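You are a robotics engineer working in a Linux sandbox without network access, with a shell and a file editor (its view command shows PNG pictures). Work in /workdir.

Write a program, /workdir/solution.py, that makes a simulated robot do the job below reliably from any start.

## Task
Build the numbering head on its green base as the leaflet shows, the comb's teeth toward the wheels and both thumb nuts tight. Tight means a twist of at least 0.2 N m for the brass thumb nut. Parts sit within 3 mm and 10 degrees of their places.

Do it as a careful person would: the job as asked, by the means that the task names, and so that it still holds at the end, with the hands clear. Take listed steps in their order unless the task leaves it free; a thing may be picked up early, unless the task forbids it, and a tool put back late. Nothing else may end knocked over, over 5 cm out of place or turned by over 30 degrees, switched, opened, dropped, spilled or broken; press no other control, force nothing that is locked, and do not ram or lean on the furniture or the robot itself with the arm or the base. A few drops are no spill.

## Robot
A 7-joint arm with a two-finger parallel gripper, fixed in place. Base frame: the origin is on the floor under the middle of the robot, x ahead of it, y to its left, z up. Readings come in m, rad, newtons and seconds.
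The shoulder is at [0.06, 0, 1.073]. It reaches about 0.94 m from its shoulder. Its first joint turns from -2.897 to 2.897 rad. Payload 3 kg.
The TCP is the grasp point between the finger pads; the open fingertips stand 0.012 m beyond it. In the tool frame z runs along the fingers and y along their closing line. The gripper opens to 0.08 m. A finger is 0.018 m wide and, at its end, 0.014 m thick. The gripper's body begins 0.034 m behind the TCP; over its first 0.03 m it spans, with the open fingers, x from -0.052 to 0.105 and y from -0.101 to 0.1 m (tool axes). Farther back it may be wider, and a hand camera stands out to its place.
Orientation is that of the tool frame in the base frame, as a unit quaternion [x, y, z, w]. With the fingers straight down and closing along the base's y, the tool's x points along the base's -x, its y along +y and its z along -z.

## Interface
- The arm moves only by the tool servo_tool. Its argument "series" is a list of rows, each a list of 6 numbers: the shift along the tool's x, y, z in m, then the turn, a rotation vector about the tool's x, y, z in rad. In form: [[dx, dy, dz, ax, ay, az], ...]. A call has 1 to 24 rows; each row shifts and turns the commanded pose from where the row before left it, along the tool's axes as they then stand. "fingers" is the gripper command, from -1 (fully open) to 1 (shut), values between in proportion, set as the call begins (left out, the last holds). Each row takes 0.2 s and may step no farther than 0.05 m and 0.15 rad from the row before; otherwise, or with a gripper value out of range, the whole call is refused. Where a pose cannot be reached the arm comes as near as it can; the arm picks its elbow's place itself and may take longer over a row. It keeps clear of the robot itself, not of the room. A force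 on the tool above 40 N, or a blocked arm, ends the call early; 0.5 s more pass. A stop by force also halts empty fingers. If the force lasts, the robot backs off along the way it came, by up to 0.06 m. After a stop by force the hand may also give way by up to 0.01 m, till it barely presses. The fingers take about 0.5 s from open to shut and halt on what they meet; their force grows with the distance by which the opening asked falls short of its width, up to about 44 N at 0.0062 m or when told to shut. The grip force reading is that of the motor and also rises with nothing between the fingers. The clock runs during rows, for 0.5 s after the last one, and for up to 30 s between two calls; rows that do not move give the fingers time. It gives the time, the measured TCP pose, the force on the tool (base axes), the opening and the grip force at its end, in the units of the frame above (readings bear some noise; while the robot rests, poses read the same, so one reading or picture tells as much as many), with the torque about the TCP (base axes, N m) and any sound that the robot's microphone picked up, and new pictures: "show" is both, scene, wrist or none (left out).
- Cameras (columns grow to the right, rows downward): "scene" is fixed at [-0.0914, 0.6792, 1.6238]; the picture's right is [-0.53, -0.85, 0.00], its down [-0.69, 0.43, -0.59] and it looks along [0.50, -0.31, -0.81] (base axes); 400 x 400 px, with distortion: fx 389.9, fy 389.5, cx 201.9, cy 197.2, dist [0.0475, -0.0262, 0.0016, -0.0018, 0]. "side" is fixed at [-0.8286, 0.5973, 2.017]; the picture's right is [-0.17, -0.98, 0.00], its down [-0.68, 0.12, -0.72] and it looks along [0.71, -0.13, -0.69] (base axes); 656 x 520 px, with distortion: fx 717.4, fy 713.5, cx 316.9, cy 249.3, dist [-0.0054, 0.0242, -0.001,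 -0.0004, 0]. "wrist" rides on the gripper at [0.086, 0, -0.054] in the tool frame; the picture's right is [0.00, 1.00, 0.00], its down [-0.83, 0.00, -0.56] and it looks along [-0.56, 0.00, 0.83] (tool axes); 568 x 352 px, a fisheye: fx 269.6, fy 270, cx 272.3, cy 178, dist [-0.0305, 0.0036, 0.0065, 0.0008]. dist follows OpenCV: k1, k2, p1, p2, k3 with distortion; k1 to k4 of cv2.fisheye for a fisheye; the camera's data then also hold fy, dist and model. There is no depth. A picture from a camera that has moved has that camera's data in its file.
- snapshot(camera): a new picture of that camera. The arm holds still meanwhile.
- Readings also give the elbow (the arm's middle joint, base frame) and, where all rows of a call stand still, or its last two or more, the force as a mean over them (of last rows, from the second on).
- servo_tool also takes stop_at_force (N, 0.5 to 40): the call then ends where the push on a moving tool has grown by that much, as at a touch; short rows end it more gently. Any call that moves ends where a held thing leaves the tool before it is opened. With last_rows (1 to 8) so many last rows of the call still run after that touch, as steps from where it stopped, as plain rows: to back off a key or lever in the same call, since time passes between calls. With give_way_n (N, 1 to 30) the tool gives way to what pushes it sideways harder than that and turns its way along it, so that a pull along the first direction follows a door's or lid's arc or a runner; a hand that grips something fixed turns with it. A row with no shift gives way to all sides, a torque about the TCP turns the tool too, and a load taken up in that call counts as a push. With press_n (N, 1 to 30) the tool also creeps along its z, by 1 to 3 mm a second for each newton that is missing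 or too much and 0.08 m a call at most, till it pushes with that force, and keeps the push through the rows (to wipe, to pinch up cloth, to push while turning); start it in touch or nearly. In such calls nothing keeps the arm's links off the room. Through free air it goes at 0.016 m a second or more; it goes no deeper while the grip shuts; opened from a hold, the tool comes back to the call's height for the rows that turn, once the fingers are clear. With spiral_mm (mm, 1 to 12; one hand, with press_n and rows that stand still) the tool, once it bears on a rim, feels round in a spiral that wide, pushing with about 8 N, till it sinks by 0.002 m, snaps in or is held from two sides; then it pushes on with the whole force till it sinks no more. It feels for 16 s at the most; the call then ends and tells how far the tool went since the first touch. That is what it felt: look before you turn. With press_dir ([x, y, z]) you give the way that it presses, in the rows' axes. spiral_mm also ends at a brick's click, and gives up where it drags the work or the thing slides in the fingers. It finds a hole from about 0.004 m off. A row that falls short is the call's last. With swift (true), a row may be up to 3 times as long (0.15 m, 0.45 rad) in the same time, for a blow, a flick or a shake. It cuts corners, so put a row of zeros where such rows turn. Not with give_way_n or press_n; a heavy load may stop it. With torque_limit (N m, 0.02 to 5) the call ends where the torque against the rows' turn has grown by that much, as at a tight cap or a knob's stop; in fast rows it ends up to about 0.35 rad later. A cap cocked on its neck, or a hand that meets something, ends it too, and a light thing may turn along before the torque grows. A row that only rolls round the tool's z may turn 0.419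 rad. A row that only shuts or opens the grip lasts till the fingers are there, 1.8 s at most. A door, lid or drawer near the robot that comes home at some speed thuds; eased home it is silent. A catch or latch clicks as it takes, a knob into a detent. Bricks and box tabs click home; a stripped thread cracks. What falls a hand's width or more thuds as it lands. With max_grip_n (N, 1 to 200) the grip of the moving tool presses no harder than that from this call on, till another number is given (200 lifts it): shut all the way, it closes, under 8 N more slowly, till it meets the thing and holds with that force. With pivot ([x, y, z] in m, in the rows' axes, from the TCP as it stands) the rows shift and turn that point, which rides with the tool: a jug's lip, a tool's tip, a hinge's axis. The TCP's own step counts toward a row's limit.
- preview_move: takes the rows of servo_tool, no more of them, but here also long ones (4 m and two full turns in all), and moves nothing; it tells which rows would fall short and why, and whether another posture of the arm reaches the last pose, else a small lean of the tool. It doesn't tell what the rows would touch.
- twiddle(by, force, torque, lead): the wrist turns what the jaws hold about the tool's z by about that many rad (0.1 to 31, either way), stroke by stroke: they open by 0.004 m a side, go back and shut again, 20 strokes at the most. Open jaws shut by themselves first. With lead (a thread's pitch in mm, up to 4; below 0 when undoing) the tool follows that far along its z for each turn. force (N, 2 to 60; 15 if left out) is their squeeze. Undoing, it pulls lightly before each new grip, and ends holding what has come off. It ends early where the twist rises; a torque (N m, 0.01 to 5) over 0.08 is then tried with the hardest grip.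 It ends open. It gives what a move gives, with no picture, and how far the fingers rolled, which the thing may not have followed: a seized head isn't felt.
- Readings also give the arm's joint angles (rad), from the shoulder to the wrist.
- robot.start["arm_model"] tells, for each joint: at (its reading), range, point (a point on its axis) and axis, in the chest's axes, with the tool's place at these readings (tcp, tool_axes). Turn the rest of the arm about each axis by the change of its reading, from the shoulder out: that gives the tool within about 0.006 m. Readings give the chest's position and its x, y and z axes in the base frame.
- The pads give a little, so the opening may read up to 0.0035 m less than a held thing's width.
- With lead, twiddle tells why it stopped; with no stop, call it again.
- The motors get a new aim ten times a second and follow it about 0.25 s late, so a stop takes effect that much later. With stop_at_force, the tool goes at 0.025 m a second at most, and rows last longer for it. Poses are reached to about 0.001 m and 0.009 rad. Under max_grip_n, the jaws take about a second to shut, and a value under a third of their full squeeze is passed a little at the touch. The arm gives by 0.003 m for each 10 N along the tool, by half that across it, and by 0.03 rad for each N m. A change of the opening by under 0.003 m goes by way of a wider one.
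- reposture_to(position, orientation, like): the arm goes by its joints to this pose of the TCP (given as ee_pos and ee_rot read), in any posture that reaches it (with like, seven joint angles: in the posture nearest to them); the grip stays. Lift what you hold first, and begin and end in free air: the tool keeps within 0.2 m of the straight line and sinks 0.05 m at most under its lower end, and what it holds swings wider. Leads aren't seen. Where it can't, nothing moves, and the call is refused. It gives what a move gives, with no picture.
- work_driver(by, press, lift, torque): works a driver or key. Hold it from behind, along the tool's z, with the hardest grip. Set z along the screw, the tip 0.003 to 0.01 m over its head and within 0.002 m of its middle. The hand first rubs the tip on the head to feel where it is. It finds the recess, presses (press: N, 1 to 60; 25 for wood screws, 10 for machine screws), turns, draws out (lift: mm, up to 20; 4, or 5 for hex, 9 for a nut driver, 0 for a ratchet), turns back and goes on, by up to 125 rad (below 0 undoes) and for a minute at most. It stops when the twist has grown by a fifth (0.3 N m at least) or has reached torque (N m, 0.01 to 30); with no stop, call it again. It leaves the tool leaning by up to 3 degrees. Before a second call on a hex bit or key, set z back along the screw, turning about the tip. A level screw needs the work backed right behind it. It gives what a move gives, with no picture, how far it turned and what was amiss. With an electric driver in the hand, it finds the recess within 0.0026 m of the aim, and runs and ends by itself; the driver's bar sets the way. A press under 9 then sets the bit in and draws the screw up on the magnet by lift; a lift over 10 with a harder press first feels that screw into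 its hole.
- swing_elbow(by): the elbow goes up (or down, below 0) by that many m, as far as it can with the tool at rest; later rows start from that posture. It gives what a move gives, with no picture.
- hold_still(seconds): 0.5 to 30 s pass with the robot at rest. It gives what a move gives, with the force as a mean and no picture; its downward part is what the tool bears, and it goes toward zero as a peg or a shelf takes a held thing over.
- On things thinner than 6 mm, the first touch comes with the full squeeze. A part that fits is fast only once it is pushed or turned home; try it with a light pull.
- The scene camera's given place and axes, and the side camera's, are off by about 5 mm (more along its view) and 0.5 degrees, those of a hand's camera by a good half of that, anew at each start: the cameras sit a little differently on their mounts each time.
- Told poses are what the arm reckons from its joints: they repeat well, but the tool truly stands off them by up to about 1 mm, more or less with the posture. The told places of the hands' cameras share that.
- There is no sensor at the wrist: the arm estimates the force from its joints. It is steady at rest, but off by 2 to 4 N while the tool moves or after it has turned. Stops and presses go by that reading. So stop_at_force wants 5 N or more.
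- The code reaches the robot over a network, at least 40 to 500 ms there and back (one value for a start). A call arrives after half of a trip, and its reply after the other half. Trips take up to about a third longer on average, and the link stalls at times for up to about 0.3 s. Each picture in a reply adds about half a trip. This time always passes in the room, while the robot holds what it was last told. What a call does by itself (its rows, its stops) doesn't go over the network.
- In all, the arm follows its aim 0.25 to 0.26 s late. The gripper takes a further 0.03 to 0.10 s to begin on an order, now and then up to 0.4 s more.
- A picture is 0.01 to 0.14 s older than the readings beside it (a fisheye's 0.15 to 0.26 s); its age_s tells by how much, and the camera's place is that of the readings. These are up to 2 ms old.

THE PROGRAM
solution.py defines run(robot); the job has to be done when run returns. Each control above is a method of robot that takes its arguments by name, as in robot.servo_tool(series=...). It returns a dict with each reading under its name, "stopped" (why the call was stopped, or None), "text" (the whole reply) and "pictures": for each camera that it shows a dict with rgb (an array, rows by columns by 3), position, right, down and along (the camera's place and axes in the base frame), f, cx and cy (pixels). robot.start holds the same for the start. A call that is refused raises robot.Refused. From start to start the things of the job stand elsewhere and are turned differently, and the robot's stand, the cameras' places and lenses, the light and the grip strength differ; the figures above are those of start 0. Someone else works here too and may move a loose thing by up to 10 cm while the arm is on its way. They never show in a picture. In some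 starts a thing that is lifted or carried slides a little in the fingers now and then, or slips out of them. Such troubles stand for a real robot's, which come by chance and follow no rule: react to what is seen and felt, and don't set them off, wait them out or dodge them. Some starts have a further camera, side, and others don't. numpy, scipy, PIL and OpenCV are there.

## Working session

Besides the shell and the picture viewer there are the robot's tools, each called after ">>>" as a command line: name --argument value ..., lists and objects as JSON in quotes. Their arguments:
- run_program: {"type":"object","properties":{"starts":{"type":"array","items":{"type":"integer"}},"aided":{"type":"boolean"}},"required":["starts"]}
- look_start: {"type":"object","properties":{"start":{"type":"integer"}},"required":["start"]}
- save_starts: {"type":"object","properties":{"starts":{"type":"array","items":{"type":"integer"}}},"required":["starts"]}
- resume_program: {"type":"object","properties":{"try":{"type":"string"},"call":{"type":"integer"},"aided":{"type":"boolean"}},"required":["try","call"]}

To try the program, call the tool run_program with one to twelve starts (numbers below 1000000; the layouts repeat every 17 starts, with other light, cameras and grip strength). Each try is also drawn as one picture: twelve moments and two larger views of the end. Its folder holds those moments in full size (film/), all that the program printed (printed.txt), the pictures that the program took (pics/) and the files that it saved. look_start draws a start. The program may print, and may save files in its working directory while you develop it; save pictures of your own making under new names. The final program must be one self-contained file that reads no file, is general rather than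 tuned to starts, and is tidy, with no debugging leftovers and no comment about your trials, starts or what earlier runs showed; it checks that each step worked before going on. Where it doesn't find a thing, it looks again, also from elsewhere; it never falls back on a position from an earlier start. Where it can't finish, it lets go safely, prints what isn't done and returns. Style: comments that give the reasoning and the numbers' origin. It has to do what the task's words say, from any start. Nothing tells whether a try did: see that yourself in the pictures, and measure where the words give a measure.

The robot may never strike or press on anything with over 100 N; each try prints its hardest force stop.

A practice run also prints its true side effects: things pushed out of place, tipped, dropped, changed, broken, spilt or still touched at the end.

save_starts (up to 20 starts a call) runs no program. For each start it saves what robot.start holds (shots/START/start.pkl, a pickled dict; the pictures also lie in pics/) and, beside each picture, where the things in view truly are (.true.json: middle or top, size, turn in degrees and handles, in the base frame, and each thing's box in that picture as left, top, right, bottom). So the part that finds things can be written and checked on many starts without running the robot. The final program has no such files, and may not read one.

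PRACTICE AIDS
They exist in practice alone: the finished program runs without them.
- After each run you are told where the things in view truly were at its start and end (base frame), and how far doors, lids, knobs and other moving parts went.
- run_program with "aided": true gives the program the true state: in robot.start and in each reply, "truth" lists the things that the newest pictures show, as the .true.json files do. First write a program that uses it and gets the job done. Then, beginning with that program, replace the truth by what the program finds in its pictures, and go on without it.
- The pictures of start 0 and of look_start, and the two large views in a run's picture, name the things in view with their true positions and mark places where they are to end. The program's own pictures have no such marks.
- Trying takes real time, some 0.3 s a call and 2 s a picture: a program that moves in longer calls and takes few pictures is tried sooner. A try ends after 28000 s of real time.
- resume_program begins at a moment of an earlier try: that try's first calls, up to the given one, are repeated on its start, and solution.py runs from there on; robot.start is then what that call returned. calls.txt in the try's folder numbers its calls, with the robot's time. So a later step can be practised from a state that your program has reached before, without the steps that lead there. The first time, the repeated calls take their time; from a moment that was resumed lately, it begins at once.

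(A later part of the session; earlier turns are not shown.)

>>> run_program --starts '[136,151,146,142]' --aided true

```text
start 136: the program ran to its end; ended at 473 s after 233 calls; force stops 1, the hardest at 40 N; side effects: none; picture: runs/018_start136/film.png
truly, at the start (base frame, m): black ratchet middle [0.469, 0.184, 0.763], turned -34.0 degrees; steel number wheel middle [0.115, 0.501, 0.765], turned -22.0 degrees; black ratchet middle [0.522, 0.148, 0.763], turned -21.0 degrees; steel number wheel middle [0.18, 0.475, 0.765], turned 50.0 degrees; black ratchet middle [0.575, 0.111, 0.763], turned -8.0 degrees; steel number wheel middle [0.245, 0.449, 0.765], turned 122.0 degrees; black ratchet middle [0.505, 0.236, 0.763], turned 5.0 degrees; steel number wheel middle [0.141, 0.566, 0.765], turned -166.0 degrees; black ratchet middle [0.558, 0.2, 0.763], turned 18.0 degrees; steel number wheel middle [0.271, 0.514, 0.765], turned -94.0 degrees; brass letter wheel middle [0.206, 0.54, 0.765], turned -22.0 degrees; blue pawl comb middle [0.425, 0.75, 0.775], turned 95.0 degrees; brass sleeve middle [0.361, 0.338, 0.775], turned 53.0 degrees; red top plate middle [0.619, 0.317, 0.759], turned -53.0 degrees; brass thumb nut middle [0.478, 0.072, 0.747], turned -31.0 degrees; brass thumb nut middle [0.698, 0.245, 0.747], turned -7.0 degrees
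truly, at the end (base frame, m): black ratchet middle [0.444, 0.352, 0.77], turned -44.0 degrees; steel number wheel middle [0.115, 0.501, 0.765], turned -22.0 degrees; black ratchet middle [0.437, 0.394, 0.772], turned 50.0 degrees; steel number wheel middle [0.436, 0.394, 0.778], turned 21.0 degrees; black ratchet middle [0.575, 0.111, 0.763], turned -8.0 degrees; steel number wheel middle [0.398, 0.389, 0.771], turned 46.0 degrees; black ratchet middle [0.437, 0.395, 0.784], turned -18.0 degrees; steel number wheel middle [0.141, 0.566, 0.765], turned -166.0 degrees; black ratchet middle [0.558, 0.2, 0.763], turned 18.0 degrees; steel number wheel middle [0.271, 0.514, 0.765], turned -94.0 degrees; brass letter wheel middle [0.206, 0.54, 0.765], turned -22.0 degrees; blue pawl comb middle [0.453, 0.602, 0.75], turned -75.0 degrees; brass sleeve middle [0.468, 0.364, 0.805], turned 83.0 degrees; red top plate middle [0.619, 0.317, 0.759], turned -53.0 degrees; brass thumb nut middle [0.478, 0.072, 0.747], turned -31.0 degrees; brass thumb nut middle [0.698, 0.245, 0.747], turned -7.0 degrees
black ratchet: it slipped out of the fingers
steel wheel: it slipped out of the fingers
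black ratchet: it slipped out of the fingers
sleeve: it slipped out of the fingers
comb: it slipped out of the fingers
comb: no grip on it is within reach and clear of other things
comb: no grip on it is within reach and clear of other things
comb: no grip on it is within reach and clear of other things
comb: no grip on it is within reach and clear of other things
comb: no grip on it is within reach and clear of other things
comb: no grip on it is within reach and clear of other things
comb: no grip on it is within reach and clear of other things
Stopped: the comb can't be fitted. Not fitted: comb, top plate, thumb nut.

start 151: the program ran to its end; ended at 457 s after 200 calls; force stops 0; side effects: none; picture: runs/018_start151/film.png
truly, at the start (base frame, m): black ratchet middle [0.499, 0.358, 0.763], turned -73.0 degrees; steel number wheel middle [0.136, 0.727, 0.765], turned -48.0 degrees; black ratchet middle [0.517, 0.297, 0.763], turned -60.0 degrees; steel number wheel middle [0.183, 0.675, 0.765], turned 24.0 degrees; black ratchet middle [0.536, 0.236, 0.763], turned -47.0 degrees; steel number wheel middle [0.23, 0.623, 0.765], turned 96.0 degrees; black ratchet middle [0.56, 0.377, 0.763], turned -34.0 degrees; steel number wheel middle [0.189, 0.774, 0.765], turned 168.0 degrees; black ratchet middle [0.579, 0.315, 0.763], turned -21.0 degrees; steel number wheel middle [0.282, 0.669, 0.765], turned -120.0 degrees; brass letter wheel middle [0.235, 0.722, 0.765], turned -48.0 degrees; blue pawl comb middle [0.168, 0.53, 0.775], turned -9.0 degrees; brass sleeve middle [0.34, 0.84, 0.775], turned -153.0 degrees; red top plate middle [0.648, 0.434, 0.759], turned -51.0 degrees; brass thumb nut middle [0.826, 0.26, 0.747],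 turned -76.0 degrees; brass thumb nut middle [0.721, 0.33, 0.747], turned -121.0 degrees
truly, at the end (base frame, m): black ratchet middle [0.437, 0.536, 0.784], turned -57.0 degrees; steel number wheel middle [0.136, 0.727, 0.765], turned -48.0 degrees; black ratchet middle [0.437, 0.536, 0.772], turned -17.0 degrees; steel number wheel middle [0.183, 0.675, 0.765], turned 24.0 degrees; black ratchet middle [0.543, 0.426, 0.742], turned -62.0 degrees; steel number wheel middle [0.437, 0.536, 0.778], turned 159.0 degrees; black ratchet middle [0.56, 0.377, 0.763], turned -34.0 degrees; steel number wheel middle [0.189, 0.774, 0.765], turned 168.0 degrees; black ratchet middle [0.579, 0.315, 0.763], turned -21.0 degrees; steel number wheel middle [0.282, 0.669, 0.765], turned -120.0 degrees; brass letter wheel middle [0.235, 0.722, 0.765], turned -48.0 degrees; blue pawl comb middle [0.168, 0.53, 0.775], turned -9.0 degrees; brass sleeve middle [0.523, 0.661, 0.749], turned -161.0 degrees; red top plate middle [0.648, 0.434, 0.759], turned -51.0 degrees; brass thumb nut middle [0.826, 0.26, 0.747], turned -76.0 degrees; brass thumb nut middle [0.721, 0.33, 0.747], turned -121.0 degrees
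black ratchet: it slipped out of the fingers
steel wheel: it slipped out of the fingers
black ratchet: it slipped out of the fingers
black ratchet: the fingers met something on the way down
sleeve: it slipped out of the fingers
sleeve: no grip on it is within reach and clear of other things
sleeve: no grip on it is within reach and clear of other things
sleeve: no grip on it is within reach and clear of other things
sleeve: no grip on it is within reach and clear of other things
sleeve: no grip on it is within reach and clear of other things
sleeve: no grip on it is within reach and clear of other things
sleeve: no grip on it is within reach and clear of other things
Stopped: the sleeve can't be fitted. Not fitted: sleeve, comb, top plate, thumb nut.

start 146: the program ran to its end; ended at 381 s after 173 calls; force stops 0; side effects: none; picture: runs/018_start146/film.png
truly, at the start (base frame, m): black ratchet middle [0.296, 0.221, 0.763], turned -45.0 degrees; steel number wheel middle [0.061, 0.582, 0.765], turned -74.0 degrees; black ratchet middle [0.341, 0.175, 0.763], turned -32.0 degrees; steel number wheel middle [0.081, 0.515, 0.765], turned -2.0 degrees; black ratchet middle [0.385, 0.129, 0.763], turned -19.0 degrees; steel number wheel middle [0.1, 0.448, 0.765], turned 70.0 degrees; black ratchet middle [0.341, 0.265, 0.763], turned -6.0 degrees; steel number wheel middle [0.128, 0.602, 0.765], turned 142.0 degrees; black ratchet middle [0.386, 0.22, 0.763], turned 7.0 degrees; steel number wheel middle [0.167, 0.467, 0.765], turned -146.0 degrees; brass letter wheel middle [0.148, 0.535, 0.765], turned -74.0 degrees; blue pawl comb middle [0.391, 0.67, 0.775], turned -137.0 degrees; brass sleeve middle [0.338, 0.523, 0.775], turned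 -47.0 degrees; red top plate middle [0.546, 0.324, 0.759], turned -69.0 degrees; brass thumb nut middle [0.611, 0.155, 0.747], turned -98.0 degrees; brass thumb nut middle [0.546, 0.141, 0.747], turned 80.0 degrees
truly, at the end (base frame, m): black ratchet middle [0.366, 0.394, 0.772], turned -23.0 degrees; steel number wheel middle [0.061, 0.582, 0.765], turned -74.0 degrees; black ratchet middle [0.366, 0.395, 0.784], turned -73.0 degrees; steel number wheel middle [0.081, 0.515, 0.765], turned -2.0 degrees; black ratchet middle [0.385, 0.129, 0.763], turned -19.0 degrees; steel number wheel middle [0.366, 0.394, 0.778], turned 123.0 degrees; black ratchet middle [0.341, 0.265, 0.763], turned -6.0 degrees; steel number wheel middle [0.128, 0.602, 0.765], turned 142.0 degrees; black ratchet middle [0.386, 0.22, 0.763], turned 7.0 degrees; steel number wheel middle [0.167, 0.467, 0.765], turned -146.0 degrees; brass letter wheel middle [0.148, 0.535, 0.765], turned -74.0 degrees; blue pawl comb middle [0.391, 0.67, 0.775], turned -137.0 degrees; brass sleeve middle [0.448, 0.47, 0.749], turned 48.0 degrees; red top plate middle [0.546, 0.324, 0.759], turned -69.0 degrees; brass thumb nut middle [0.611, 0.155, 0.747], turned -98.0 degrees; brass thumb nut middle [0.546, 0.141, 0.747], turned 80.0 degrees
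black ratchet: it slipped out of the fingers
steel wheel: it slipped out of the fingers
black ratchet: it slipped out of the fingers
sleeve: it slipped out of the fingers
sleeve: no grip on it is within reach and clear of other things
sleeve: no grip on it is within reach and clear of other things
sleeve: no grip on it is within reach and clear of other things
sleeve: no grip on it is within reach and clear of other things
sleeve: no grip on it is within reach and clear of other things
sleeve: no grip on it is within reach and clear of other things
sleeve: no grip on it is within reach and clear of other things
Stopped: the sleeve can't be fitted. Not fitted: sleeve, comb, top plate, thumb nut.

start 142: the program ran to its end; ended at 920 s after 410 calls; force stops 1, the hardest at 40 N; side effects: none; picture: runs/018_start142/film.png
truly, at the start (base frame, m): black ratchet middle [0.492, 0.289, 0.763], turned -48.0 degrees; steel number wheel middle [0.219, 0.695, 0.765], turned -51.0 degrees; black ratchet middle [0.535, 0.241, 0.763], turned -35.0 degrees; steel number wheel middle [0.262, 0.64, 0.765], turned 21.0 degrees; black ratchet middle [0.578, 0.194, 0.763], turned -22.0 degrees; steel number wheel middle [0.306, 0.585, 0.765], turned 93.0 degrees; black ratchet middle [0.539, 0.332, 0.763], turned -9.0 degrees; steel number wheel middle [0.273, 0.738, 0.765], turned 165.0 degrees; black ratchet middle [0.582, 0.285, 0.763], turned 4.0 degrees; steel number wheel middle [0.361, 0.629, 0.765], turned -123.0 degrees; brass letter wheel middle [0.317, 0.684, 0.765], turned -51.0 degrees; blue pawl comb middle [0.175, 0.754, 0.775], turned 12.0 degrees; brass sleeve middle [0.485, 0.633, 0.775], turned 87.0 degrees; red top plate middle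 [0.673, 0.386, 0.759], turned -78.0 degrees; brass thumb nut middle [0.54, 0.102, 0.747], turned -176.0 degrees; brass thumb nut middle [0.389, 0.239, 0.747], turned 159.0 degrees
truly, at the end (base frame, m): black ratchet middle [0.437, 0.466, 0.772], turned -32.0 degrees; steel number wheel middle [0.219, 0.695, 0.765], turned -51.0 degrees; black ratchet middle [0.437, 0.465, 0.784], turned 128.0 degrees; steel number wheel middle [0.437, 0.465, 0.778], turned 20.0 degrees; black ratchet middle [0.58, 0.195, 0.763], turned -22.0 degrees; steel number wheel middle [0.33, 0.552, 0.753], turned 72.0 degrees; black ratchet middle [0.542, 0.332, 0.763], turned -9.0 degrees; steel number wheel middle [0.273, 0.738, 0.765], turned 165.0 degrees; black ratchet middle [0.585, 0.285, 0.763], turned 4.0 degrees; steel number wheel middle [0.361, 0.629, 0.765], turned -123.0 degrees; brass letter wheel middle [0.317, 0.684, 0.765], turned -51.0 degrees; blue pawl comb middle [0.411, 0.492, 0.805], turned -45.0 degrees; brass sleeve middle [0.468, 0.434, 0.805], turned -143.0 degrees; red top plate middle [0.437, 0.466, 0.843], turned -45.0 degrees; brass thumb nut middle [0.467, 0.435, 0.856], turned 116.0 degrees; brass thumb nut middle [0.445, 0.407, 0.771], turned -54.0 degrees
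black ratchet: it slipped out of the fingers
steel wheel: it slipped out of the fingers
black ratchet: it slipped out of the fingers
sleeve: it slipped out of the fingers
comb: it slipped out of the fingers
top plate: it slipped out of the fingers
thumb nut: it is no longer where it was
thumb nut: it slipped out of the fingers
The numbering head is built and both thumb nuts are tight.
```

```bash
cd /workdir; ls; wc -l src/*; ls runs | tail -20; cat src/p7_bench.py
```

```text
bak
build.py
c1.py
c2.py
c3.py
c4.py
c5.py
cal9.pkl
cal_avg.pkl
cal_cam.pkl
cal_mix.pkl
cal_tcp.pkl
cal_x.pkl
d0.py
d1.py
d2.py
d3.py
d4.py
d5.py
d6.py
d7.py
d8.py
d9.py
dev
e1.py
e10.py
e11.py
e12.py
e13.py
e14.py
e15.py
e16.py
e17.py
e18.py
e19.py
e2.py
e3.py
e4.py
e5.py
e6.py
e7.py
e8.py
e9.py
ed.py
fallen.pkl
geo.py
lab.py
lay.py
m1.py
m2.py
m2b.py
m3.py
m4.py
m5.py
o0.txt
o1.txt
o2.txt
o3.txt
pics
rows.pkl
runs
sheet.py
shots
solution.py
src
start0
t_base.py
v1.py
view
  110 src/p1_basics.py
  113 src/p2_view.py
  127 src/p3_shape.py
  100 src/p4_arm.py
  110 src/p5_parts.py
  152 src/p6_finding.py
   76 src/p6b_strays.py
  197 src/p7_bench.py
  101 src/p8_eyes.py
  518 src/p9_job.py
 1604 total
012_start3
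013_start3
014_start3
015_start102
015_start103
015_start104
015_start106
016_start102
017_start107
017_start111
017_start115
017_start116
017_start118
017_start119
017_start123
017_start129
018_start136
018_start142
018_start146
018_start151


# The base as the hand may meet it: its three posts, and the tops of its red plate and green block.
POSTS = np.array([(x * POST_PITCH + u, v, z) for x in (-1, 0, 1) for u, v in polygon(4 * MM, 6)
                  for z in np.arange(POST_TIP, 0, -5 * MM)])
BLOCK = np.r_[top_grid(Frame(), 58 * MM, 16 * MM, 5 * MM).reshape(-1, 3),
              top_grid(Frame(-4 * MM * UP), 76 * MM, 51 * MM, 6 * MM).reshape(-1, 3)]
# From the table under them: a tray's peg, of a collar and a short pin, and the plate's rest, a board with two ribs.
PEG = MM * np.array([(x, y, z) for radius, z in ((9, 21), (3.5, 27)) for x, y in polygon(radius, 10)])
REST = MM * np.array([(x, y, 16 if 22 < abs(x) < 36 else 4) for x in range(-50, 51, 5) for y in range(-25, 26, 5)])


def obstacle(points, margin):
    """Points, each with the distance that the hand should keep from it."""
    points = np.reshape(points, (-1, 3))
    return np.c_[points, np.full(len(points), margin * MM)]


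def lowest(pose, boxes):
    """The height of the lowest corner of boxes on the tool."""
    return pose.p[2] + (boxes * pose.R[2]).min(1).sum(1).min()


def crowding(room):
    """The cost of having less room than the margins ask; a third of them is the least that will do."""
    return 2 * max(0, 1 - room) if room > 0.3 else np.inf


def stances(kind, held, spot):
    """The placements, each with a cost, in which a held part may be left on a spot of the table.

    The spot's axes tell which way is up. A part may be let go a little aslant, as it rights itself."""
    closing = np.pi / 2 - bearing(held.R[1])
    for yaw, slant, side in itertools.product(np.arange(24) * np.pi / 12, (0, -0.06, 0.06), (0, np.pi)):
        R = turn_z(yaw) @ turn([0, slant, 0]) @ spot.R @ turn_z(closing + side)
        body = kind.body @ R.T
        yield 5 * abs(slant), Frame(spot.p - at_height(body.mean(0), body[:, 2].min()), R)


class Bench:
    """What is on the table, and where that and the arm's reach let the hand go.

    Each obstacle's margin is about three times the doubt about its place.
    Costs are on the scale of the tool's lean in rad."""

    def __init__(self, arm, base, leaflet):
        self.arm, self.base = arm, base
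        self.table, self.tips = base.p[2] - BASE_HEIGHT, base.p[2] + POST_TIP
        self.loose, self.built = [], []
        self.failed = []    # grips that didn't work on the present part
        sheet = top_grid(leaflet, LEAFLET[0] / 2, LEAFLET[1] / 2, 10 * MM).reshape(-1, 3)
        # The stand's back leg mirrors the sheet about its top edge.
        back = heading(bearing(leaflet.R[:, 1]))
        leg = sheet + 2 * np.outer((leaflet.out([0, LEAFLET[1] / 2, 0]) - sheet) @ back, back)
        self.fixed = np.r_[obstacle(sheet, 12), obstacle(leg[::3], 20)]

    def note_rests(self, views):
        """Notes what the waiting parts lie on: the trays, their pegs and the plate's rest."""
        ratchets = [part.middle for part in self.loose if part.kind is RATCHET]
        pegs = ratchets + [part.middle for part in self.loose if part.kind in (STEEL, BRASS)]
        if len(ratchets) == 5:
            # Six pegs stand in two rows, whose middle lies between the farthest two; that gives the empty one.
            a, b = max(itertools.combinations(ratchets, 2), key=lambda pair: flat_distance(*pair))
            pegs.append(3 * (a + b) - sum(ratchets))
        rests = [tray_tops(views, self.base)] + [PEG + at_height(peg, self.table) for peg in pegs]
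        rests += [Frame(at_height(part.frame.p, self.table), part.frame.R).out(REST) for part in self.loose if part.kind is PLATE]
        self.fixed = np.concatenate([self.fixed] + [obstacle(rest, 3) for rest in rests])

    def move_base(self, base):
        base = Frame(at_height(base.p, self.base.p[2]), turn_z(bearing(base.R[:, 0])))
        for part in self.built:
            part.frame = base @ self.base.inverse() @ part.frame
        self.base = base

    def obstacles(self, without=None):
        found = [self.fixed, obstacle(self.base.out(POSTS), 5), obstacle(self.base.out(BLOCK), 3)]
        found += [obstacle(part.points, 3) for part in self.built]
        return np.concatenate(found + [obstacle(part.points, 8) for part in self.loose if part is not without])

    def room(self, pose, boxes, obstacles):
        """The least distance of boxes on the tool from the obstacles and the table, in margins; 1 is enough."""
        q, margins = pose.into(obstacles[:, :3]), obstacles[:, 3:]
        near = ((q > boxes[:, 0].min(0) - margins) & (q < boxes[:, 1].max(0) + margins)).all(1)
        gaps = np.maximum(np.maximum(boxes[:, :1] - q[near], q[near] - boxes[:, 1:]), 0)
        nearest = np.sqrt(np.einsum("bnk,bnk->bn", gaps, gaps).min(0)) / margins[near, 0]
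        return nearest.min(initial=(lowest(pose, boxes) - self.table) / (3 * MM))

    def strain(self, pose, yaw=None):
        """How awkward a pose is for the arm; infinite where it is out of reach or the last joint's range."""
        if pose.R[2, 2] > -np.cos(1.1):
            return np.inf
        (turned, lean), spare = self.arm.yaw_and_lean(pose), self.arm.spare_reach(pose)
        if spare < 0 or abs(turned) > 2.6 - 0.5 * np.linalg.norm(lean):
            return np.inf
        wanted = -self.arm.mid_yaw if yaw is None else yaw
        return np.linalg.norm(lean) + 0.05 * abs(turned - wanted) + 0.4 * max(0, 1 - spare / (15 * MM))

    def is_on_post(self, goal):
        return goal.p[2] > self.base.p[2]

    def approaches(self, part, goal):
        """Each way to turn the tool for a grip on a part, with the least that it will cost there and at the goal."""
        kind = part.kind
        # A nut is turned by the wrist, so it has to be held along the tool's axis.
        pitches = [0] if kind is NUT and self.is_on_post(goal) else np.arange(-24, 24) * np.pi / 24
        # The plate is taken across its width only; a roll lifts that end of the hand from what stands beside it.
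        rolls = (0, -0.08, 0.08, -0.16, 0.16) if kind is PLATE else (0,)
        sides = kind.repeats or 24
        for pitch, roll in itertools.product(pitches, rolls):
            askew = tool_axes(0, pitch) @ turn([roll, 0, 0])
            lean_at_goal = abs(abs(pitch) - np.arccos(goal.R[2, 2]))
            for side in range(sides if lean_at_goal < 1.2 else 0):
                R = part.frame.R @ turn_z(side * 2 * np.pi / sides) @ askew
                if abs(R[2, 1]) < 0.5:
                    cost = self.strain(Frame(part.frame.p, R)) + abs(R[2, 1]) + 2 * abs(roll)
                    cost += 1.5 * sum(flat_distance(pose.p, part.frame.p) < 0.03 and abs(pose.R[:, 1] @ R[:, 1]) > 0.93
                                      and pose.R[:, 2] @ R[:, 2] > 0.95 for pose in self.failed)
                    yield cost + max(lean_at_goal - 0.06, 0), cost, R

    def grip(self, part, R, around):
        """The best grip on a part with the tool turned so, as (cost, pose, opening).

        A grip that is shallower, nearer to an end or less wide open is less sure but needs less room."""
        kind, best = part.kind, (np.inf, None, None)
        teeth = obstacle(part.frame.out(TEETH.points if kind is COMB else np.zeros((0, 3))), 3)
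        # The pads' lowest point, a corner if the tool is pitched, has to come at least 3 mm down a flat part's rim.
        toe = R @ (8 * MM * np.clip(-R[2, 0] / 0.4, -1, 1), 0, 12 * MM)
        axis = part.frame.R[:, 2]
        highest_toe = min(kind.height / 2, 4 * MM) * abs(axis[2]) - abs(axis @ R[:, 1]) * kind.width / 2 - 3 * MM
        highest_toe = -5 * MM if kind.tall else highest_toe
        for along, shallow, slack in itertools.product((0, 3, 6, 9, -21, -42) if kind.tall else (0,), (0, 0.25, 0.5, 0.75, 1), (20, 10)):
            cost = 0.02 * abs(along) + 0.5 * shallow + 0.03 * (20 - slack)
            if cost < best[0]:
                pinch = part.frame.out([0, 0, along * MM - kind.pinch[0]])
                pose = Frame(pinch - (1 - shallow) * kind.pinch[1] * R[:, 2] + shallow * (highest_toe * UP - toe), R)
                opening = kind.width + slack * MM
                room = min(self.room(pose, hand_boxes(opening), around), self.room(pose, hand_boxes(kind.width), teeth))
                best = min(best, (cost + crowding(room), pose, opening), key=first)
        return best

    def release(self, kind, held, goal, yaw=None):
        """The best pose to let a held part go at its goal, as (cost, pose).

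        Where the hand doesn't fit there, it lets go as little higher as it can; on a post, that guides the part."""
        if self.is_on_post(goal):
            turns = {COMB: 1, PLATE: 2}.get(kind, 24)
            places = [(0, goal.spun(i * 2 * np.pi / turns)) for i in range(turns)]
            most, dear = np.clip(self.tips - 6 * MM - goal.p[2] + kind.height, 0, 60 * MM), 10
        else:
            places, most, dear = stances(kind, held, goal), 10 * MM, 100
        poses = [(cost, place @ held.inverse()) for cost, place in places]
        poses = sorted(((cost + self.strain(pose, yaw), pose) for cost, pose in poses), key=first)
        boxes = np.r_[hand_boxes(kind.width - 2 * MM), hand_boxes(kind.width + RELEASE)]
        around, best = self.obstacles(), (np.inf, None)
        for drop, (strain, pose) in itertools.product(np.arange(0, most + 0.1 * MM, 2 * MM), poses):
            cost = strain + dear * drop
            if cost < best[0]:
                best = min(best, (cost + crowding(self.room(pose.raised(drop), boxes, around)), pose.raised(drop)), key=first)
        return best

    def plan(self, part, goal):
        """The best grip that also lets the part be put at its goal, as (pose, opening); None if there is none."""
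        around = np.r_[self.obstacles(part), obstacle(part.points, 3)]
        best, releases = (np.inf, None), {}
        for least, cost, R in sorted(self.approaches(part, goal), key=first):
            if least >= best[0]:
                break
            extra, pose, opening = self.grip(part, R, around)
            if least + extra < best[0]:
                held = pose.inverse() @ part.frame
                # From whichever side a round part is taken, it goes on alike.
                way = tuple(np.round(np.r_[held.p, held.R[:, 2], held.R[:, 0] * part.kind.flat_sides], 4))
                if way not in releases:
                    releases[way] = self.release(part.kind, held, goal)[0]
                best = min(best, (cost + extra + releases[way], (pose, opening)), key=first)
        return best[1]

    def cleared(self, pose, boxes, around):
        """A pose, raised till boxes on the tool have their margins and 10 mm more from what is under them."""
        while pose.p[2] < self.table + 0.35 and self.room(pose.raised(-10 * MM), boxes, around) < 1:
            pose = pose.raised(6 * MM)
        return pose

    def path(self, start, goal, boxes, carrying):
        """Poses up, across and down to a goal. What is carried is kept low, so that it wouldn't fall far.

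        The hand's body always passes over the tallest loose part, as someone may have moved that."""
        around, poses, heights = self.obstacles(), [start] + self.arm.between(start, goal, 3), []
        for pose in poses:
            pose = pose.raised(min(0, start.p[2] - pose.p[2]) if carrying else 0)
            pose = pose.raised(max(0, self.table + (45 if carrying else 90) * MM - lowest(pose, boxes)))
            heights.append(self.cleared(pose, boxes, around).p[2])
        # Each row is as high as all the way to its neighbours asks, and there are no dips between.
        heights = maximum_filter1d(heights, 5, mode="nearest")[::3]
        heights = np.minimum(np.maximum.accumulate(heights), np.maximum.accumulate(heights[::-1])[::-1])
        path = [Frame(at_height(pose.p, height), pose.R) for pose, height in zip(poses[::3], heights)]
        return path[int(heights[0] <= start.p[2]):] + [goal] * int(abs(heights[-1] - goal.p[2]) > 0.01 * MM)
```

```bash
cd /workdir; cat src/p9_job.py
```

```text
class Job:
    """Builds the numbering head, one part after the other, and checks each."""

    def __init__(self, robot):
        self.robot, self.arm = robot, Arm(robot)
        self.bench = None
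        self.load = None        # the part in the fingers, with its frame in the tool's
        self.steps = list(STEPS)
        self.overviews = 0
        self.first_views, self.first_parts = [], []     # the table as it was found
        self.empty_spots = []   # where the present search has looked in vain

    @property
    def goal(self):
        """Where the part of the present step belongs."""
        return self.bench.base @ self.steps[0][1]

    # Moving

    def boxes(self, opening):
        """The room that the hand and its load take up, while the fingers go to an opening."""
        held = [[[self.load.points.min(0), self.load.points.max(0)]]] if self.load else [hand_boxes(opening)]
        return np.concatenate([hand_boxes(self.arm.opening)] + held)

    def travel(self, goal, opening=0.08):
        """Goes to a pose clear of all that is known, and comes to rest there. Empty fingers take on that opening."""
        options = {} if self.load else {"fingers": fingers_for(opening)}
        for _ in range(2):
            if self.bench:
                path = self.bench.path(self.arm.aim, goal, self.boxes(opening), bool(self.load))
            else:
                path = self.arm.between(self.arm.aim, goal)
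            arrived = self.arm.go(*path, still=2, **options)
            self.check_load()
            if arrived:
                return
        raise Trouble("the arm didn't get to its goal")

    def rise(self, height):
        self.arm.go(self.arm.aim.raised(height), step=0.015, still=2)

    def check_load(self):
        if self.load and self.arm.opening < self.load.kind.width - 8 * MM:
            self.load = None
            raise Trouble("it slipped out of the fingers")

    def look_from(self, pose):
        self.travel(self.bench.cleared(pose, self.boxes(0.08), self.bench.obstacles()) if self.bench else pose)
        return self.arm.look()

    def look_at(self, point, distance, yaw, pitch):
        return self.look_from(self.arm.aimed_at(point, distance, tool_axes(yaw, pitch)))

    # Getting to know the table

    def overview(self, base):
        """Three pictures from along the table; each time from other places, in case a thing was hidden."""
        out = facing_outward(self.arm, base)
        ahead, twist, pitch = ((0, 0, 0.35), (0.07, 0.5, 0.2), (-0.05, -0.5, 0.2))[self.overviews % 3]
        self.overviews += 1
        table = Frame(base.p - BASE_HEIGHT * UP, turn_z(out))
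        return [self.look_at(table.out([ahead, y, 0]), 0.36, out + twist * np.sign(y), pitch) for y in (-0.22, 0.03, 0.28)]

    def study_table(self):
        """Finds the base, the leaflet and the parts, and calibrates the hand's camera on the base."""
        arm = self.arm
        base, high = locate_base(self.robot, arm)
        self.first_views = self.overview(base)
        wide, close = [high] + self.first_views, []
        # Its height shows only now, from pictures that are far apart.
        _, base = max((base_match(wide, base.p + rise * UP, 0.16) for rise in np.arange(-8, 9) * 0.01), key=first)
        _, base = fit(BASE, wide, base, [0.01, 0.01, 0.01, 0, 0, 0.1], (12, 8, 4, 3, 2))
        out = facing_outward(arm, base)
        for turned, pitch, distance in ((-1.4, 0, 0.19), (0, 0.45, 0.24), (0, -0.25, 0.21), (1.4, 0, 0.19), (2.4, 0.1, 0.2)):
            close.append(self.look_at(base.p + 0.03 * UP, distance, out + turned, pitch))
        base = calibrate(arm, wide + close, base)
        LOG('calibrated', base.p * 1e3, arm.mount.p * 1e3, np.array([support(BASE, [v], [base]) for v in wide + close]))  #DEV
        if support(BASE, close, [base] * len(close)) < 0.4:
            raise Trouble("the base doesn't look as it should")
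        base = max((base, base.spun(np.pi)), key=lambda frame: support(SIDE_POSTS, close, [frame] * len(close)))
        leaflet = find_leaflet(wide + close, base)
        while leaflet is None and self.overviews < 3:
            wide += self.overview(base)
            leaflet = find_leaflet(wide + close, base)
        if leaflet is None:
            raise Trouble("the leaflet, which the hand has to keep clear of, wasn't found")
        LOG('leaflet', base.into(leaflet.p), leaflet.R[:, 2])  #DEV
        self.bench = Bench(arm, base, leaflet)
        self.take_stock(self.first_views)
        if len(self.bench.loose) < len(STEPS):
            self.take_stock(self.overview(base))
        self.first_parts = [Part(part.kind, part.frame) for part in self.bench.loose]
        self.bench.note_rests(self.first_views)

    def take_stock(self, views):
        """Adds the parts that are still needed and wait in their usual way to those known."""
        bench, needed = self.bench, [kind for kind, _ in self.steps]
        for kind in dict.fromkeys(needed):
            known = [part for part in bench.loose if part.kind is kind]
            if len(known) < needed.count(kind):
                found = [new for new in find_parts(kind, views, bench)
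                         if all(flat_distance(old.middle, new.middle) > 0.02 for old in bench.loose)]
                found = found[:needed.count(kind) - len(known)]
                bench.loose += sorted(found, key=lambda part: flat_distance(part.middle, self.arm.shoulder))
        STOCK(bench)  #DEV

    def find_base_again(self, views):
        """Follows the base in overview pictures, also where it has been moved a long way."""
        bench, before = self.bench, self.bench.base
        if not follow_base(views, bench, []):
            _, base = base_match(views, before.p, 0.2)
            bench.move_base(base.spun(np.pi * (base.R[:, 0] @ before.R[:, 0] < 0)))
            if not follow_base(views, bench, []):
                bench.move_base(before)

    # Looking for what has fallen or been moved

    def inspect(self, kind, point):
        """Looks at a point from three sides, and tells whether it found a new part of this kind there."""
        bench, out = self.bench, bearing(point - self.arm.shoulder)
        views = [self.look_at(point, 0.2, out + turned, 0.15).behind(bench.built) for turned in (-1.2, 0.8, 2.8)]
        score, frame = find_fallen(kind, views, point, bench)
        part = Part(kind, teeth_side(views, frame)[0] if kind is COMB else frame, views)
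        LOG('  inspect', kind.name, bench.base.into(point) * 1e3, 'sup %.2f' % score, has_colour(kind, views, frame), 'tilt %.0f' % np.degrees(np.arccos(part.frame.R[2, 2])), ERR(kind, part.frame), 'call', len(REC.log) - 1)  #DEV
        NOTE('inspect', kind.name, part.frame, point, self.arm.mount)  #DEV
        if score < kind.least or not has_colour(kind, views, frame):
            return False
        # It comes first, as it may lie on another part or in the way.
        bench.loose.insert(0, part)
        return True

    def search(self, kind):
        """Takes the first overview again, and looks closely where something new has the colour of this kind."""
        bench = self.bench
        views = [self.look_from(old.tool) for old in self.first_views]
        self.find_base_again(views)
        gone = [old for old in self.first_parts if all(flat_distance(old.middle, part.middle) > 0.01 for part in bench.loose)]
        NOTE('search', kind.name, [(p.kind.name, p.frame.p, p.frame.R) for p in gone], [(p.kind.name, p.frame.p, p.frame.R) for p in bench.built + bench.loose])  #DEV
        spots = new_spots(kind, views, [novelty(kind, old, new, gone) for old, new in zip(self.first_views, views)], bench)
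        spots = [spot for spot in spots if all(flat_distance(spot, empty) > 0.015 for empty in self.empty_spots)]
        for spot in spots[:3]:
            if self.inspect(kind, spot):
                self.empty_spots = []
                return
            self.empty_spots.append(spot)

    # Fetching a part

    def candidates(self, kind):
        """The known parts of a kind; looks around where none is known."""
        for attempt in range(5):
            parts = [part for part in self.bench.loose if part.kind is kind]
            if parts:
                return parts
            if attempt in (0, 2):
                self.take_stock(self.overview(self.bench.base))
            elif attempt in (1, 3):
                self.search(kind)
        raise Lost(f"no {kind.name} is to be seen on the table")

    def fetch(self, kind):
        """Takes a part so that it can go to its goal. Where no single grip does that, it goes by way of a free
        spot: upright if it can, else on its side, half way to that, or at least as it lies."""
        for _ in range(5):
            parts = self.candidates(kind)
            if any(self.pick(part, self.goal) for part in parts):
                return
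            place = self.free_spot()
            for tilt, part in itertools.product((0, np.pi / 2, np.pi), parts):
                spot = Frame(place, turn([0, tilt, 0]))
                if tilt < np.arccos(part.frame.R[2, 2]) + 0.8 and self.pick(part, spot):
                    self.set_down(spot)
                    break
            else:
                break
        raise Trouble("no grip on it is within reach and clear of other things")

    def plan(self, part, goal):
        """Plans a grip; a part that is the same either way up is tried with its other end for the top, too."""
        plan = self.bench.plan(part, goal)
        if plan is None and part.kind in REVERSIBLE and part.frame.R[2, 2] < 0.5:
            part.frame = part.kind.turned_over(part.frame)
            plan = self.bench.plan(part, goal)
        return plan

    def pick(self, part, goal):
        """Looks at a part closely, grips and lifts it. False if there is no way to, from where it lies."""
        arm, kind = self.arm, part.kind
        for _ in range(3):
            plan = self.plan(part, goal)
            if plan is None:
                return False
            pose, opening = plan
            self.bench.failed.append(pose)
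            self.travel(pose.raised(part.points[:, 2].max() + 18 * MM - lowest(pose, hand_boxes(opening))), opening)
            self.bench.failed.pop()
            before = part.frame
            self.look_closely(part)
            change = before.inverse() @ part.frame
            if np.linalg.norm(change.p) < 4 * MM and np.linalg.norm(rotvec(change.R)) < 0.2:
                break
        else:
            raise Trouble("it doesn't stay where it was seen")
        self.bench.loose.remove(part)
        self.bench.failed.append(pose)
        self.take_hold(part, part.frame @ before.inverse() @ pose)
        self.bench.failed.pop()
        arm.go(arm.aim.raised(15 * MM), step=0.008)
        self.check_load()
        return True

    def look_closely(self, part):
        """Corrects a part's place from a near picture; forgets the part if it is no longer there."""
        view = self.arm.look().behind(self.bench.built)
        score, frame = best_fit(part.kind, [view], [part.frame], 4 * MM, 0.7 * MM, reaches=(10, 5, 3, 2, 1.5))
        LOG(' hover', part.kind.name, 'sup %.2f' % score, (frame.p - part.frame.p) * 1e3, ERR(part.kind, frame))  #DEV
        NOTE('hover', part.kind.name, frame, self.arm.mount)  #DEV
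        if score < part.kind.least:
            self.bench.loose.remove(part)
            raise Trouble("it is no longer where it was")
        part.frame, part.views = frame, part.views + [view]
        if part.kind is COMB:
            part.frame, margin = teeth_side(part.views, frame)
            LOG('  teeth margin %.2f' % margin)  #DEV

    def take_hold(self, part, pose):
        """Lowers the open fingers to a grip and shuts them."""
        arm, kind = self.arm, part.kind
        pinch = part.frame.out([0, 0, -kind.pinch[0]])
        # Where the fingertips hardly get down a thin rim, they go on till they are at what it lies on.
        if not kind.tall and lowest(pose, hand_boxes(0)) > pinch[2] - 2 * MM:
            pose = pose.raised(-1.2 * MM)
        LOG(' pick', kind.name, 'yaw %.2f pitch %.2f roll %.2f spare %.0f' % (arm.yaw_and_lean(pose)[0], np.arcsin(pose.R[2, 0]), pose.R[2, 1], arm.spare_reach(pose) * 1e3), 'open', arm.opening, 'pinch', pose.into(pinch) * 1e3, 'call', len(REC.log) - 1)  #DEV
        arm.go(Frame(at_height(pose.p, arm.aim.p[2] - 5 * MM), pose.R), pose, step=0.005, stop_at_force=9)
        if np.linalg.norm(arm.pose.p - pose.p) > 3 * MM:
            raise Trouble("the fingers met something on the way down")
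        arm.grip(0)
        if not kind.width - 6 * MM < arm.opening < kind.width + 3 * MM:
            raise Trouble("the fingers didn't close on it")
        held = arm.pose.inverse() @ part.frame
        self.load = Part(kind, held.moved([0, -arm.pose.into(pinch)[1], 0]))

    def free_spot(self):
        """A point on the bare table, well within reach and as far from everything as can be."""
        bench = self.bench
        grid = top_grid(Frame(at_height(bench.base.p, bench.table)), 0.3, 0.3, 0.01)
        samples = [view.colours(grid) for view in self.first_views]
        bare = np.any([seen for _, seen in samples], 0)
        for rgb, seen in samples:
            shade = np.dstack(tint(rgb)[:2])
            bare &= ~seen | (np.linalg.norm(shade - np.median(shade[seen], 0), axis=2) < 0.15)
        spots = grid[cv2.erode(np.uint8(bare), np.ones((9, 9))) > 0]
        spots = [spot for spot in spots if 0.38 < flat_distance(spot, self.arm.shoulder) < 0.7]
        if not spots:
            raise Trouble("there is no free spot on the table")
        things = bench.obstacles()[::3]
        # Things over 40 mm high get in the way of the hand's body, and so count from 70 mm farther.
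        extra = 0.07 * (things[:, 2] > bench.table + 0.04)
        return max(spots, key=lambda p: min((np.linalg.norm(things[:, :2] - p[:2], axis=1) - extra).min(), 0.07)
                   - 0.05 * flat_distance(p, bench.base.p))

    # Putting it down

    def load_bottom(self, pose):
        return pose.out(self.load.points)[:, 2].min()

    def bring(self, spot=None):
        """Takes the load to just over its post, or over a spot, and looks how it is held now.

        Gives the pose at which to let it go; None if, as it is held, there is none."""
        arm, bench, load = self.arm, self.bench, self.load
        top = bench.table + 10 * MM if spot else bench.tips
        for _ in range(4):
            goal = spot or self.goal
            _, pose = bench.release(load.kind, load.frame, goal, 2.2 if load.kind is NUT and not spot else None)
            if pose is None:
                return None
            self.travel(pose.raised(top + 14 * MM - self.load_bottom(pose)))
            view = arm.look()
            score, held = fit_in_hand(load.kind, load.frame, view)
            LOG(' hand sup %.2f' % score, (held.p - load.frame.p) * 1e3, np.degrees(rotvec(held.R @ load.frame.R.T)), ERR(load.kind, arm.pose @ held), 'op', arm.opening)  #DEV
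            NOTE('hand', load.kind.name, arm.pose @ held, arm.mount, arm.pose @ load.frame)  #DEV
            if score < 0.2:
                return pose if spot else None
            if not spot and not follow_base([view], bench, [Part(load.kind, arm.pose @ held)]):
                self.find_base_again([view.behind([Part(load.kind, view.tool @ held)]) for view in self.overview(bench.base)])
                continue
            better = (spot or self.goal) @ goal.inverse() @ pose @ load.frame @ held.inverse()
            change, load.frame = pose.inverse() @ better, held
            if np.linalg.norm(change.p) < 3 * MM and np.hypot(*rotvec(change.R)[:2]) < 0.06:
                return better
        return pose if spot else None

    def lower(self, pose, top, force=8):
        """Lines the load up just over a height, and lowers it to a pose till it meets something."""
        self.arm.go(pose.raised(max(top + 5 * MM - self.load_bottom(pose), 0)), step=0.01, still=1)
        arrived = self.arm.go(pose, step=0.005, stop_at_force=force)
        self.check_load()
        return arrived

    def let_go(self, kind):
        """Opens the fingers and lifts them over the posts' tips."""
        arm = self.arm
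        arm.grip(kind.width + RELEASE)
        self.load = None
        self.rise(max(self.bench.tips + 20 * MM - lowest(arm.aim, hand_boxes(arm.opening)), 25 * MM))

    def set_down(self, spot):
        """Leaves the load on the table, to take a new grip on it, and looks how it has come to rest."""
        kind = self.load.kind
        pose = self.bring(spot) or self.bring(Frame(spot.p, (self.arm.pose @ self.load.frame).R))
        if pose is None:
            raise Trouble("it can't be set down as it is held")
        self.lower(pose.raised(-MM), self.bench.table, force=6)
        middle = self.arm.pose.out(self.load.middle)
        LOG(' set down', kind.name, 'tilt %.0f' % np.degrees(np.arccos((self.arm.pose @ self.load.frame).R[2, 2])), 'low %.1f' % ((self.load_bottom(self.arm.pose) - self.bench.table) * 1e3), 'pitch %.2f' % np.arcsin(self.arm.pose.R[2, 0]), self.arm.now["stopped"])  #DEV
        self.let_go(kind)
        if not self.inspect(kind, middle):
            raise Trouble("it didn't stay where it was set down")

    def depth(self):
        """How far the load reaches below the posts' tips."""
        return self.bench.tips - self.load_bottom(self.arm.pose)

    def thread(self, kind):
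        """Slips the load over its post, as far as the hand can follow it."""
        for nudge in NUDGES:
            pose = self.bring()
            if pose is None:
                break
            pose = pose.moved(nudge)
            arrived = self.lower(pose, self.bench.tips, force=6 if kind is NUT else 8)
            LOG(' thread', arrived, 'depth %.1f' % (self.depth() * 1e3), 'drop %.0f' % (((pose @ self.load.frame).p - self.goal.p)[2] * 1e3), 'F', self.arm.now["wrist_force"], 'yaw %.2f' % self.arm.yaw_and_lean(pose)[0])  #DEV
            if kind is NUT:
                entered = self.start_nut(pose)
            elif kind.tall:
                entered = arrived or self.feel_in(pose)
            else:
                entered = arrived or self.depth() > 9 * MM
            if entered:
                return
            self.rise(max(self.depth(), 0) + 12 * MM)
        self.set_down(Frame(self.free_spot()))
        raise Trouble("it doesn't go over its post as it was held")

    def feel_in(self, pose):
        """Feels over the shoulder 14 mm down a side post, on which the sleeve and the comb have hardly any play."""
        arm = self.arm
        down = (arm.pose.R.T @ -UP).tolist()
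        arm.take_over(self.robot.servo_tool(series=[STILL] * 2, press_n=8, spiral_mm=3, press_dir=down))
        self.check_load()
        LOG('  spiral depth %.1f' % (self.depth() * 1e3), arm.now["stopped"], arm.now["wrist_force"], arm.now["t"])  #DEV
        if self.depth() < 24 * MM:
            return False
        arm.go(Frame(at_height(arm.aim.p, pose.p[2] + MM), arm.aim.R), step=0.005, stop_at_force=8)
        return True

    # The thumb nuts

    def start_nut(self, pose):
        """Gives a nut that rests on its stud two thirds of a turn; a light pull tells if the thread has caught."""
        arm = self.arm
        axis, start = Frame(at_height((pose @ self.load.frame).p, 0)), Frame(at_height(pose.p, arm.pose.p[2]), pose.R)
        arm.go(*[axis.spun(-angle) @ axis.inverse() @ start for angle in np.arange(0.14, 4.3, 0.14)], press_n=5)
        arm.take_over(arm.now)
        self.check_load()
        low = arm.pose
        arm.go(low.raised(8 * MM), step=0.002, stop_at_force=6)
        caught = arm.pose.p[2] - low.p[2] < 2 * MM
        LOG('  turned, sank %.1f' % ((start.p[2] - low.p[2]) * 1e3), 'caught', caught, 'rose %.1f' % ((arm.pose.p[2] - low.p[2]) * 1e3), arm.now["wrist_force"])  #DEV
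        self.check_load()
        if caught:
            arm.go(low)
        return caught

    def reach_round_nut(self, frame):
        """Lowers the open fingers round a nut on its stud. Held off its middle, it would drag the base along."""
        arm = self.arm
        # From this yaw the last joint has room for a half turn.
        R = tool_axes(bearing(frame.p - arm.shoulder) + arm.mid_yaw + 0.4)
        self.travel(Frame(at_height(frame.p, max(arm.aim.p[2], frame.p[2] + 20 * MM)), R), NUT.width + RELEASE)
        if not arm.go(Frame(frame.p + MM * UP, R), step=0.005, stop_at_force=9):
            raise Trouble("the fingers met something on the way down")

    def nut_holds(self):
        """Twists a nut with the full grip, and tells whether it stood still.

        The fingers slip round it only at about 0.3 N m. Then its twelve corners push them
        apart by 1.7 mm, once in 0.52 rad; while it turns along, their opening doesn't change."""
        arm, openings = self.arm, []
        arm.grip(0, force=28)
        for _ in range(6):
            arm.go(arm.aim.spun(0.11), still=1)
            openings.append(arm.opening)
            LOG('   twist', arm.now["torque"][2], arm.opening, arm.now["grip_force"], np.hypot(*arm.now["wrist_force"][:2]).round(1), NUTYAW())  #DEV
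        arm.grip(NUT.width + RELEASE)
        arm.go(arm.aim.spun(-0.66))
        return np.ptp(openings) > 0.7 * MM

    def tighten(self, frame):
        """Runs a started nut down its thread, of 1 mm pitch, till it sits on the plate and takes the twist."""
        arm, tight = self.arm, False
        for _ in range(8):
            self.reach_round_nut(frame)
            if frame.p[2] - self.goal.p[2] < 2.5 * MM:
                tight = self.nut_holds() and self.nut_holds()
            if not tight:
                arm.take_over(self.robot.twiddle(by=31, force=15, torque=0.15, lead=1.0))
                LOG(' twiddle', arm.now["stopped"], arm.now.get("fingers rolled"), arm.now.get("strokes"), NUTYAW(), 't', arm.now["t"])  #DEV
            self.let_go(NUT)
            frame = self.find_on_post(NUT)
            if frame is None:
                raise Trouble("it came off its stud")
            if tight and frame.p[2] - self.goal.p[2] < 3 * MM:
                return
            tight = False
            if QUICK: return  #DEV
        raise Trouble("it doesn't come tight")

    # The whole job

    def find_on_post(self, kind):
        """Looks for a part on its post, from its seat up; None if two more looks from other sides don't show it."""
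        bench = self.bench
        for turned in (None, 0.0, 0.9):
            if turned is None:
                view = self.arm.look()
            else:
                view = self.look_at(self.goal.p, 0.2, facing_outward(self.arm, bench.base) + turned, 0.1)
            follow_base([view], bench, [Part(kind, self.goal)])
            seated = [self.goal.spun(spin) for spin in kind.spins()] if kind is RATCHET else [self.goal]
            heights = np.arange(0, bench.tips + kind.height - self.goal.p[2], 3 * MM)
            for rises in (heights[:4 if kind is NUT else 1], heights):
                guesses = [frame.raised(rise) for frame in seated for rise in rises]
                score, frame = best_fit(kind, [view], guesses, 0.5 * MM, 1.5 * MM, reaches=(3, 2, 1.5, 1.5))
                LOG(' seat sup %.2f' % score, (frame.p - self.goal.p) * 1e3, has_colour(kind, [view], frame), ERR(kind, frame), 't', self.arm.now["t"])  #DEV
                NOTE('seat', kind.name, frame, self.arm.mount)  #DEV
                if score > kind.least and has_colour(kind, [view], frame):
                    return frame
        return None

    def recover(self, kind):
        """Frees the hand after a trouble, and finds out where the part is; gives its frame if it is on its post."""
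        arm, bench = self.arm, self.bench
        if not self.load:
            arm.grip(max(arm.opening, kind.width + RELEASE))
        self.rise(30 * MM)
        self.check_load()
        known = sum(part.kind is kind for part in bench.loose)
        if self.load or known >= sum(needed is kind for needed, _ in self.steps):
            return None
        on_post = self.find_on_post(kind) if flat_distance(arm.pose.p, self.goal.p) < 0.06 else None
        if on_post is None:
            self.search(kind)
        return on_post

    def install(self, kind):
        """Does one step, and takes it up again from where the part is when something goes wrong."""
        on_post, troubled = None, False
        self.bench.failed, self.empty_spots = [], []
        for _ in range(8):
            try:
                if troubled:
                    on_post = self.recover(kind)
                troubled = False
                if on_post is None:
                    if not self.load:
                        self.fetch(kind)
                    self.thread(kind)
                    self.let_go(kind)
                    on_post = self.find_on_post(kind)
                if on_post is None:
                    raise Trouble("it isn't on its post")
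                if kind is NUT:
                    return self.tighten(on_post)
                if on_post.p[2] - self.goal.p[2] < 2.5 * MM:
                    return
                print(f"{kind.name}: it has stuck above its seat")
                self.bench.loose.insert(0, Part(kind, on_post))
                on_post = None
            except Trouble as trouble:
                print(f"{kind.name}: {trouble}")
                LOG('TROUBLE', kind.name, trouble, 'call', len(REC.log) - 1, self.arm.now.get('sound'))  #DEV
                troubled = True
        raise Lost(f"the {kind.name} can't be fitted")

    def build(self):
        if self.bench is None:
            self.study_table()
        while self.steps:
            kind = self.steps[0][0]
            LOG('STEP', 17 - len(self.steps), kind.name, 'call', len(REC.log) - 1)  #DEV
            SAVE(self)  #DEV
            self.install(kind)
            self.bench.built.append(Part(kind, self.goal))
            self.steps.pop(0)

    def withdraw(self):
        """Puts down what is still held, right where it is if need be, and lifts the hand clear."""
        if self.load:
            with contextlib.suppress(Trouble):
                self.set_down(Frame(self.free_spot()))
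        if self.load:
            self.arm.go(self.arm.aim.raised(self.bench.table - self.load_bottom(self.arm.aim)), step=0.003, stop_at_force=6)
            self.let_go(self.load.kind)
        self.rise(0.08)


def run(robot):
    job = Job(robot)
    try:
        job.build()
        print("The numbering head is built and both thumb nuts are tight.")
    except (Trouble, Lost) as trouble:
        print(f"Stopped: {trouble}. Not fitted: {', '.join(kind.name for kind, _ in job.steps)}.")
    job.withdraw()
```

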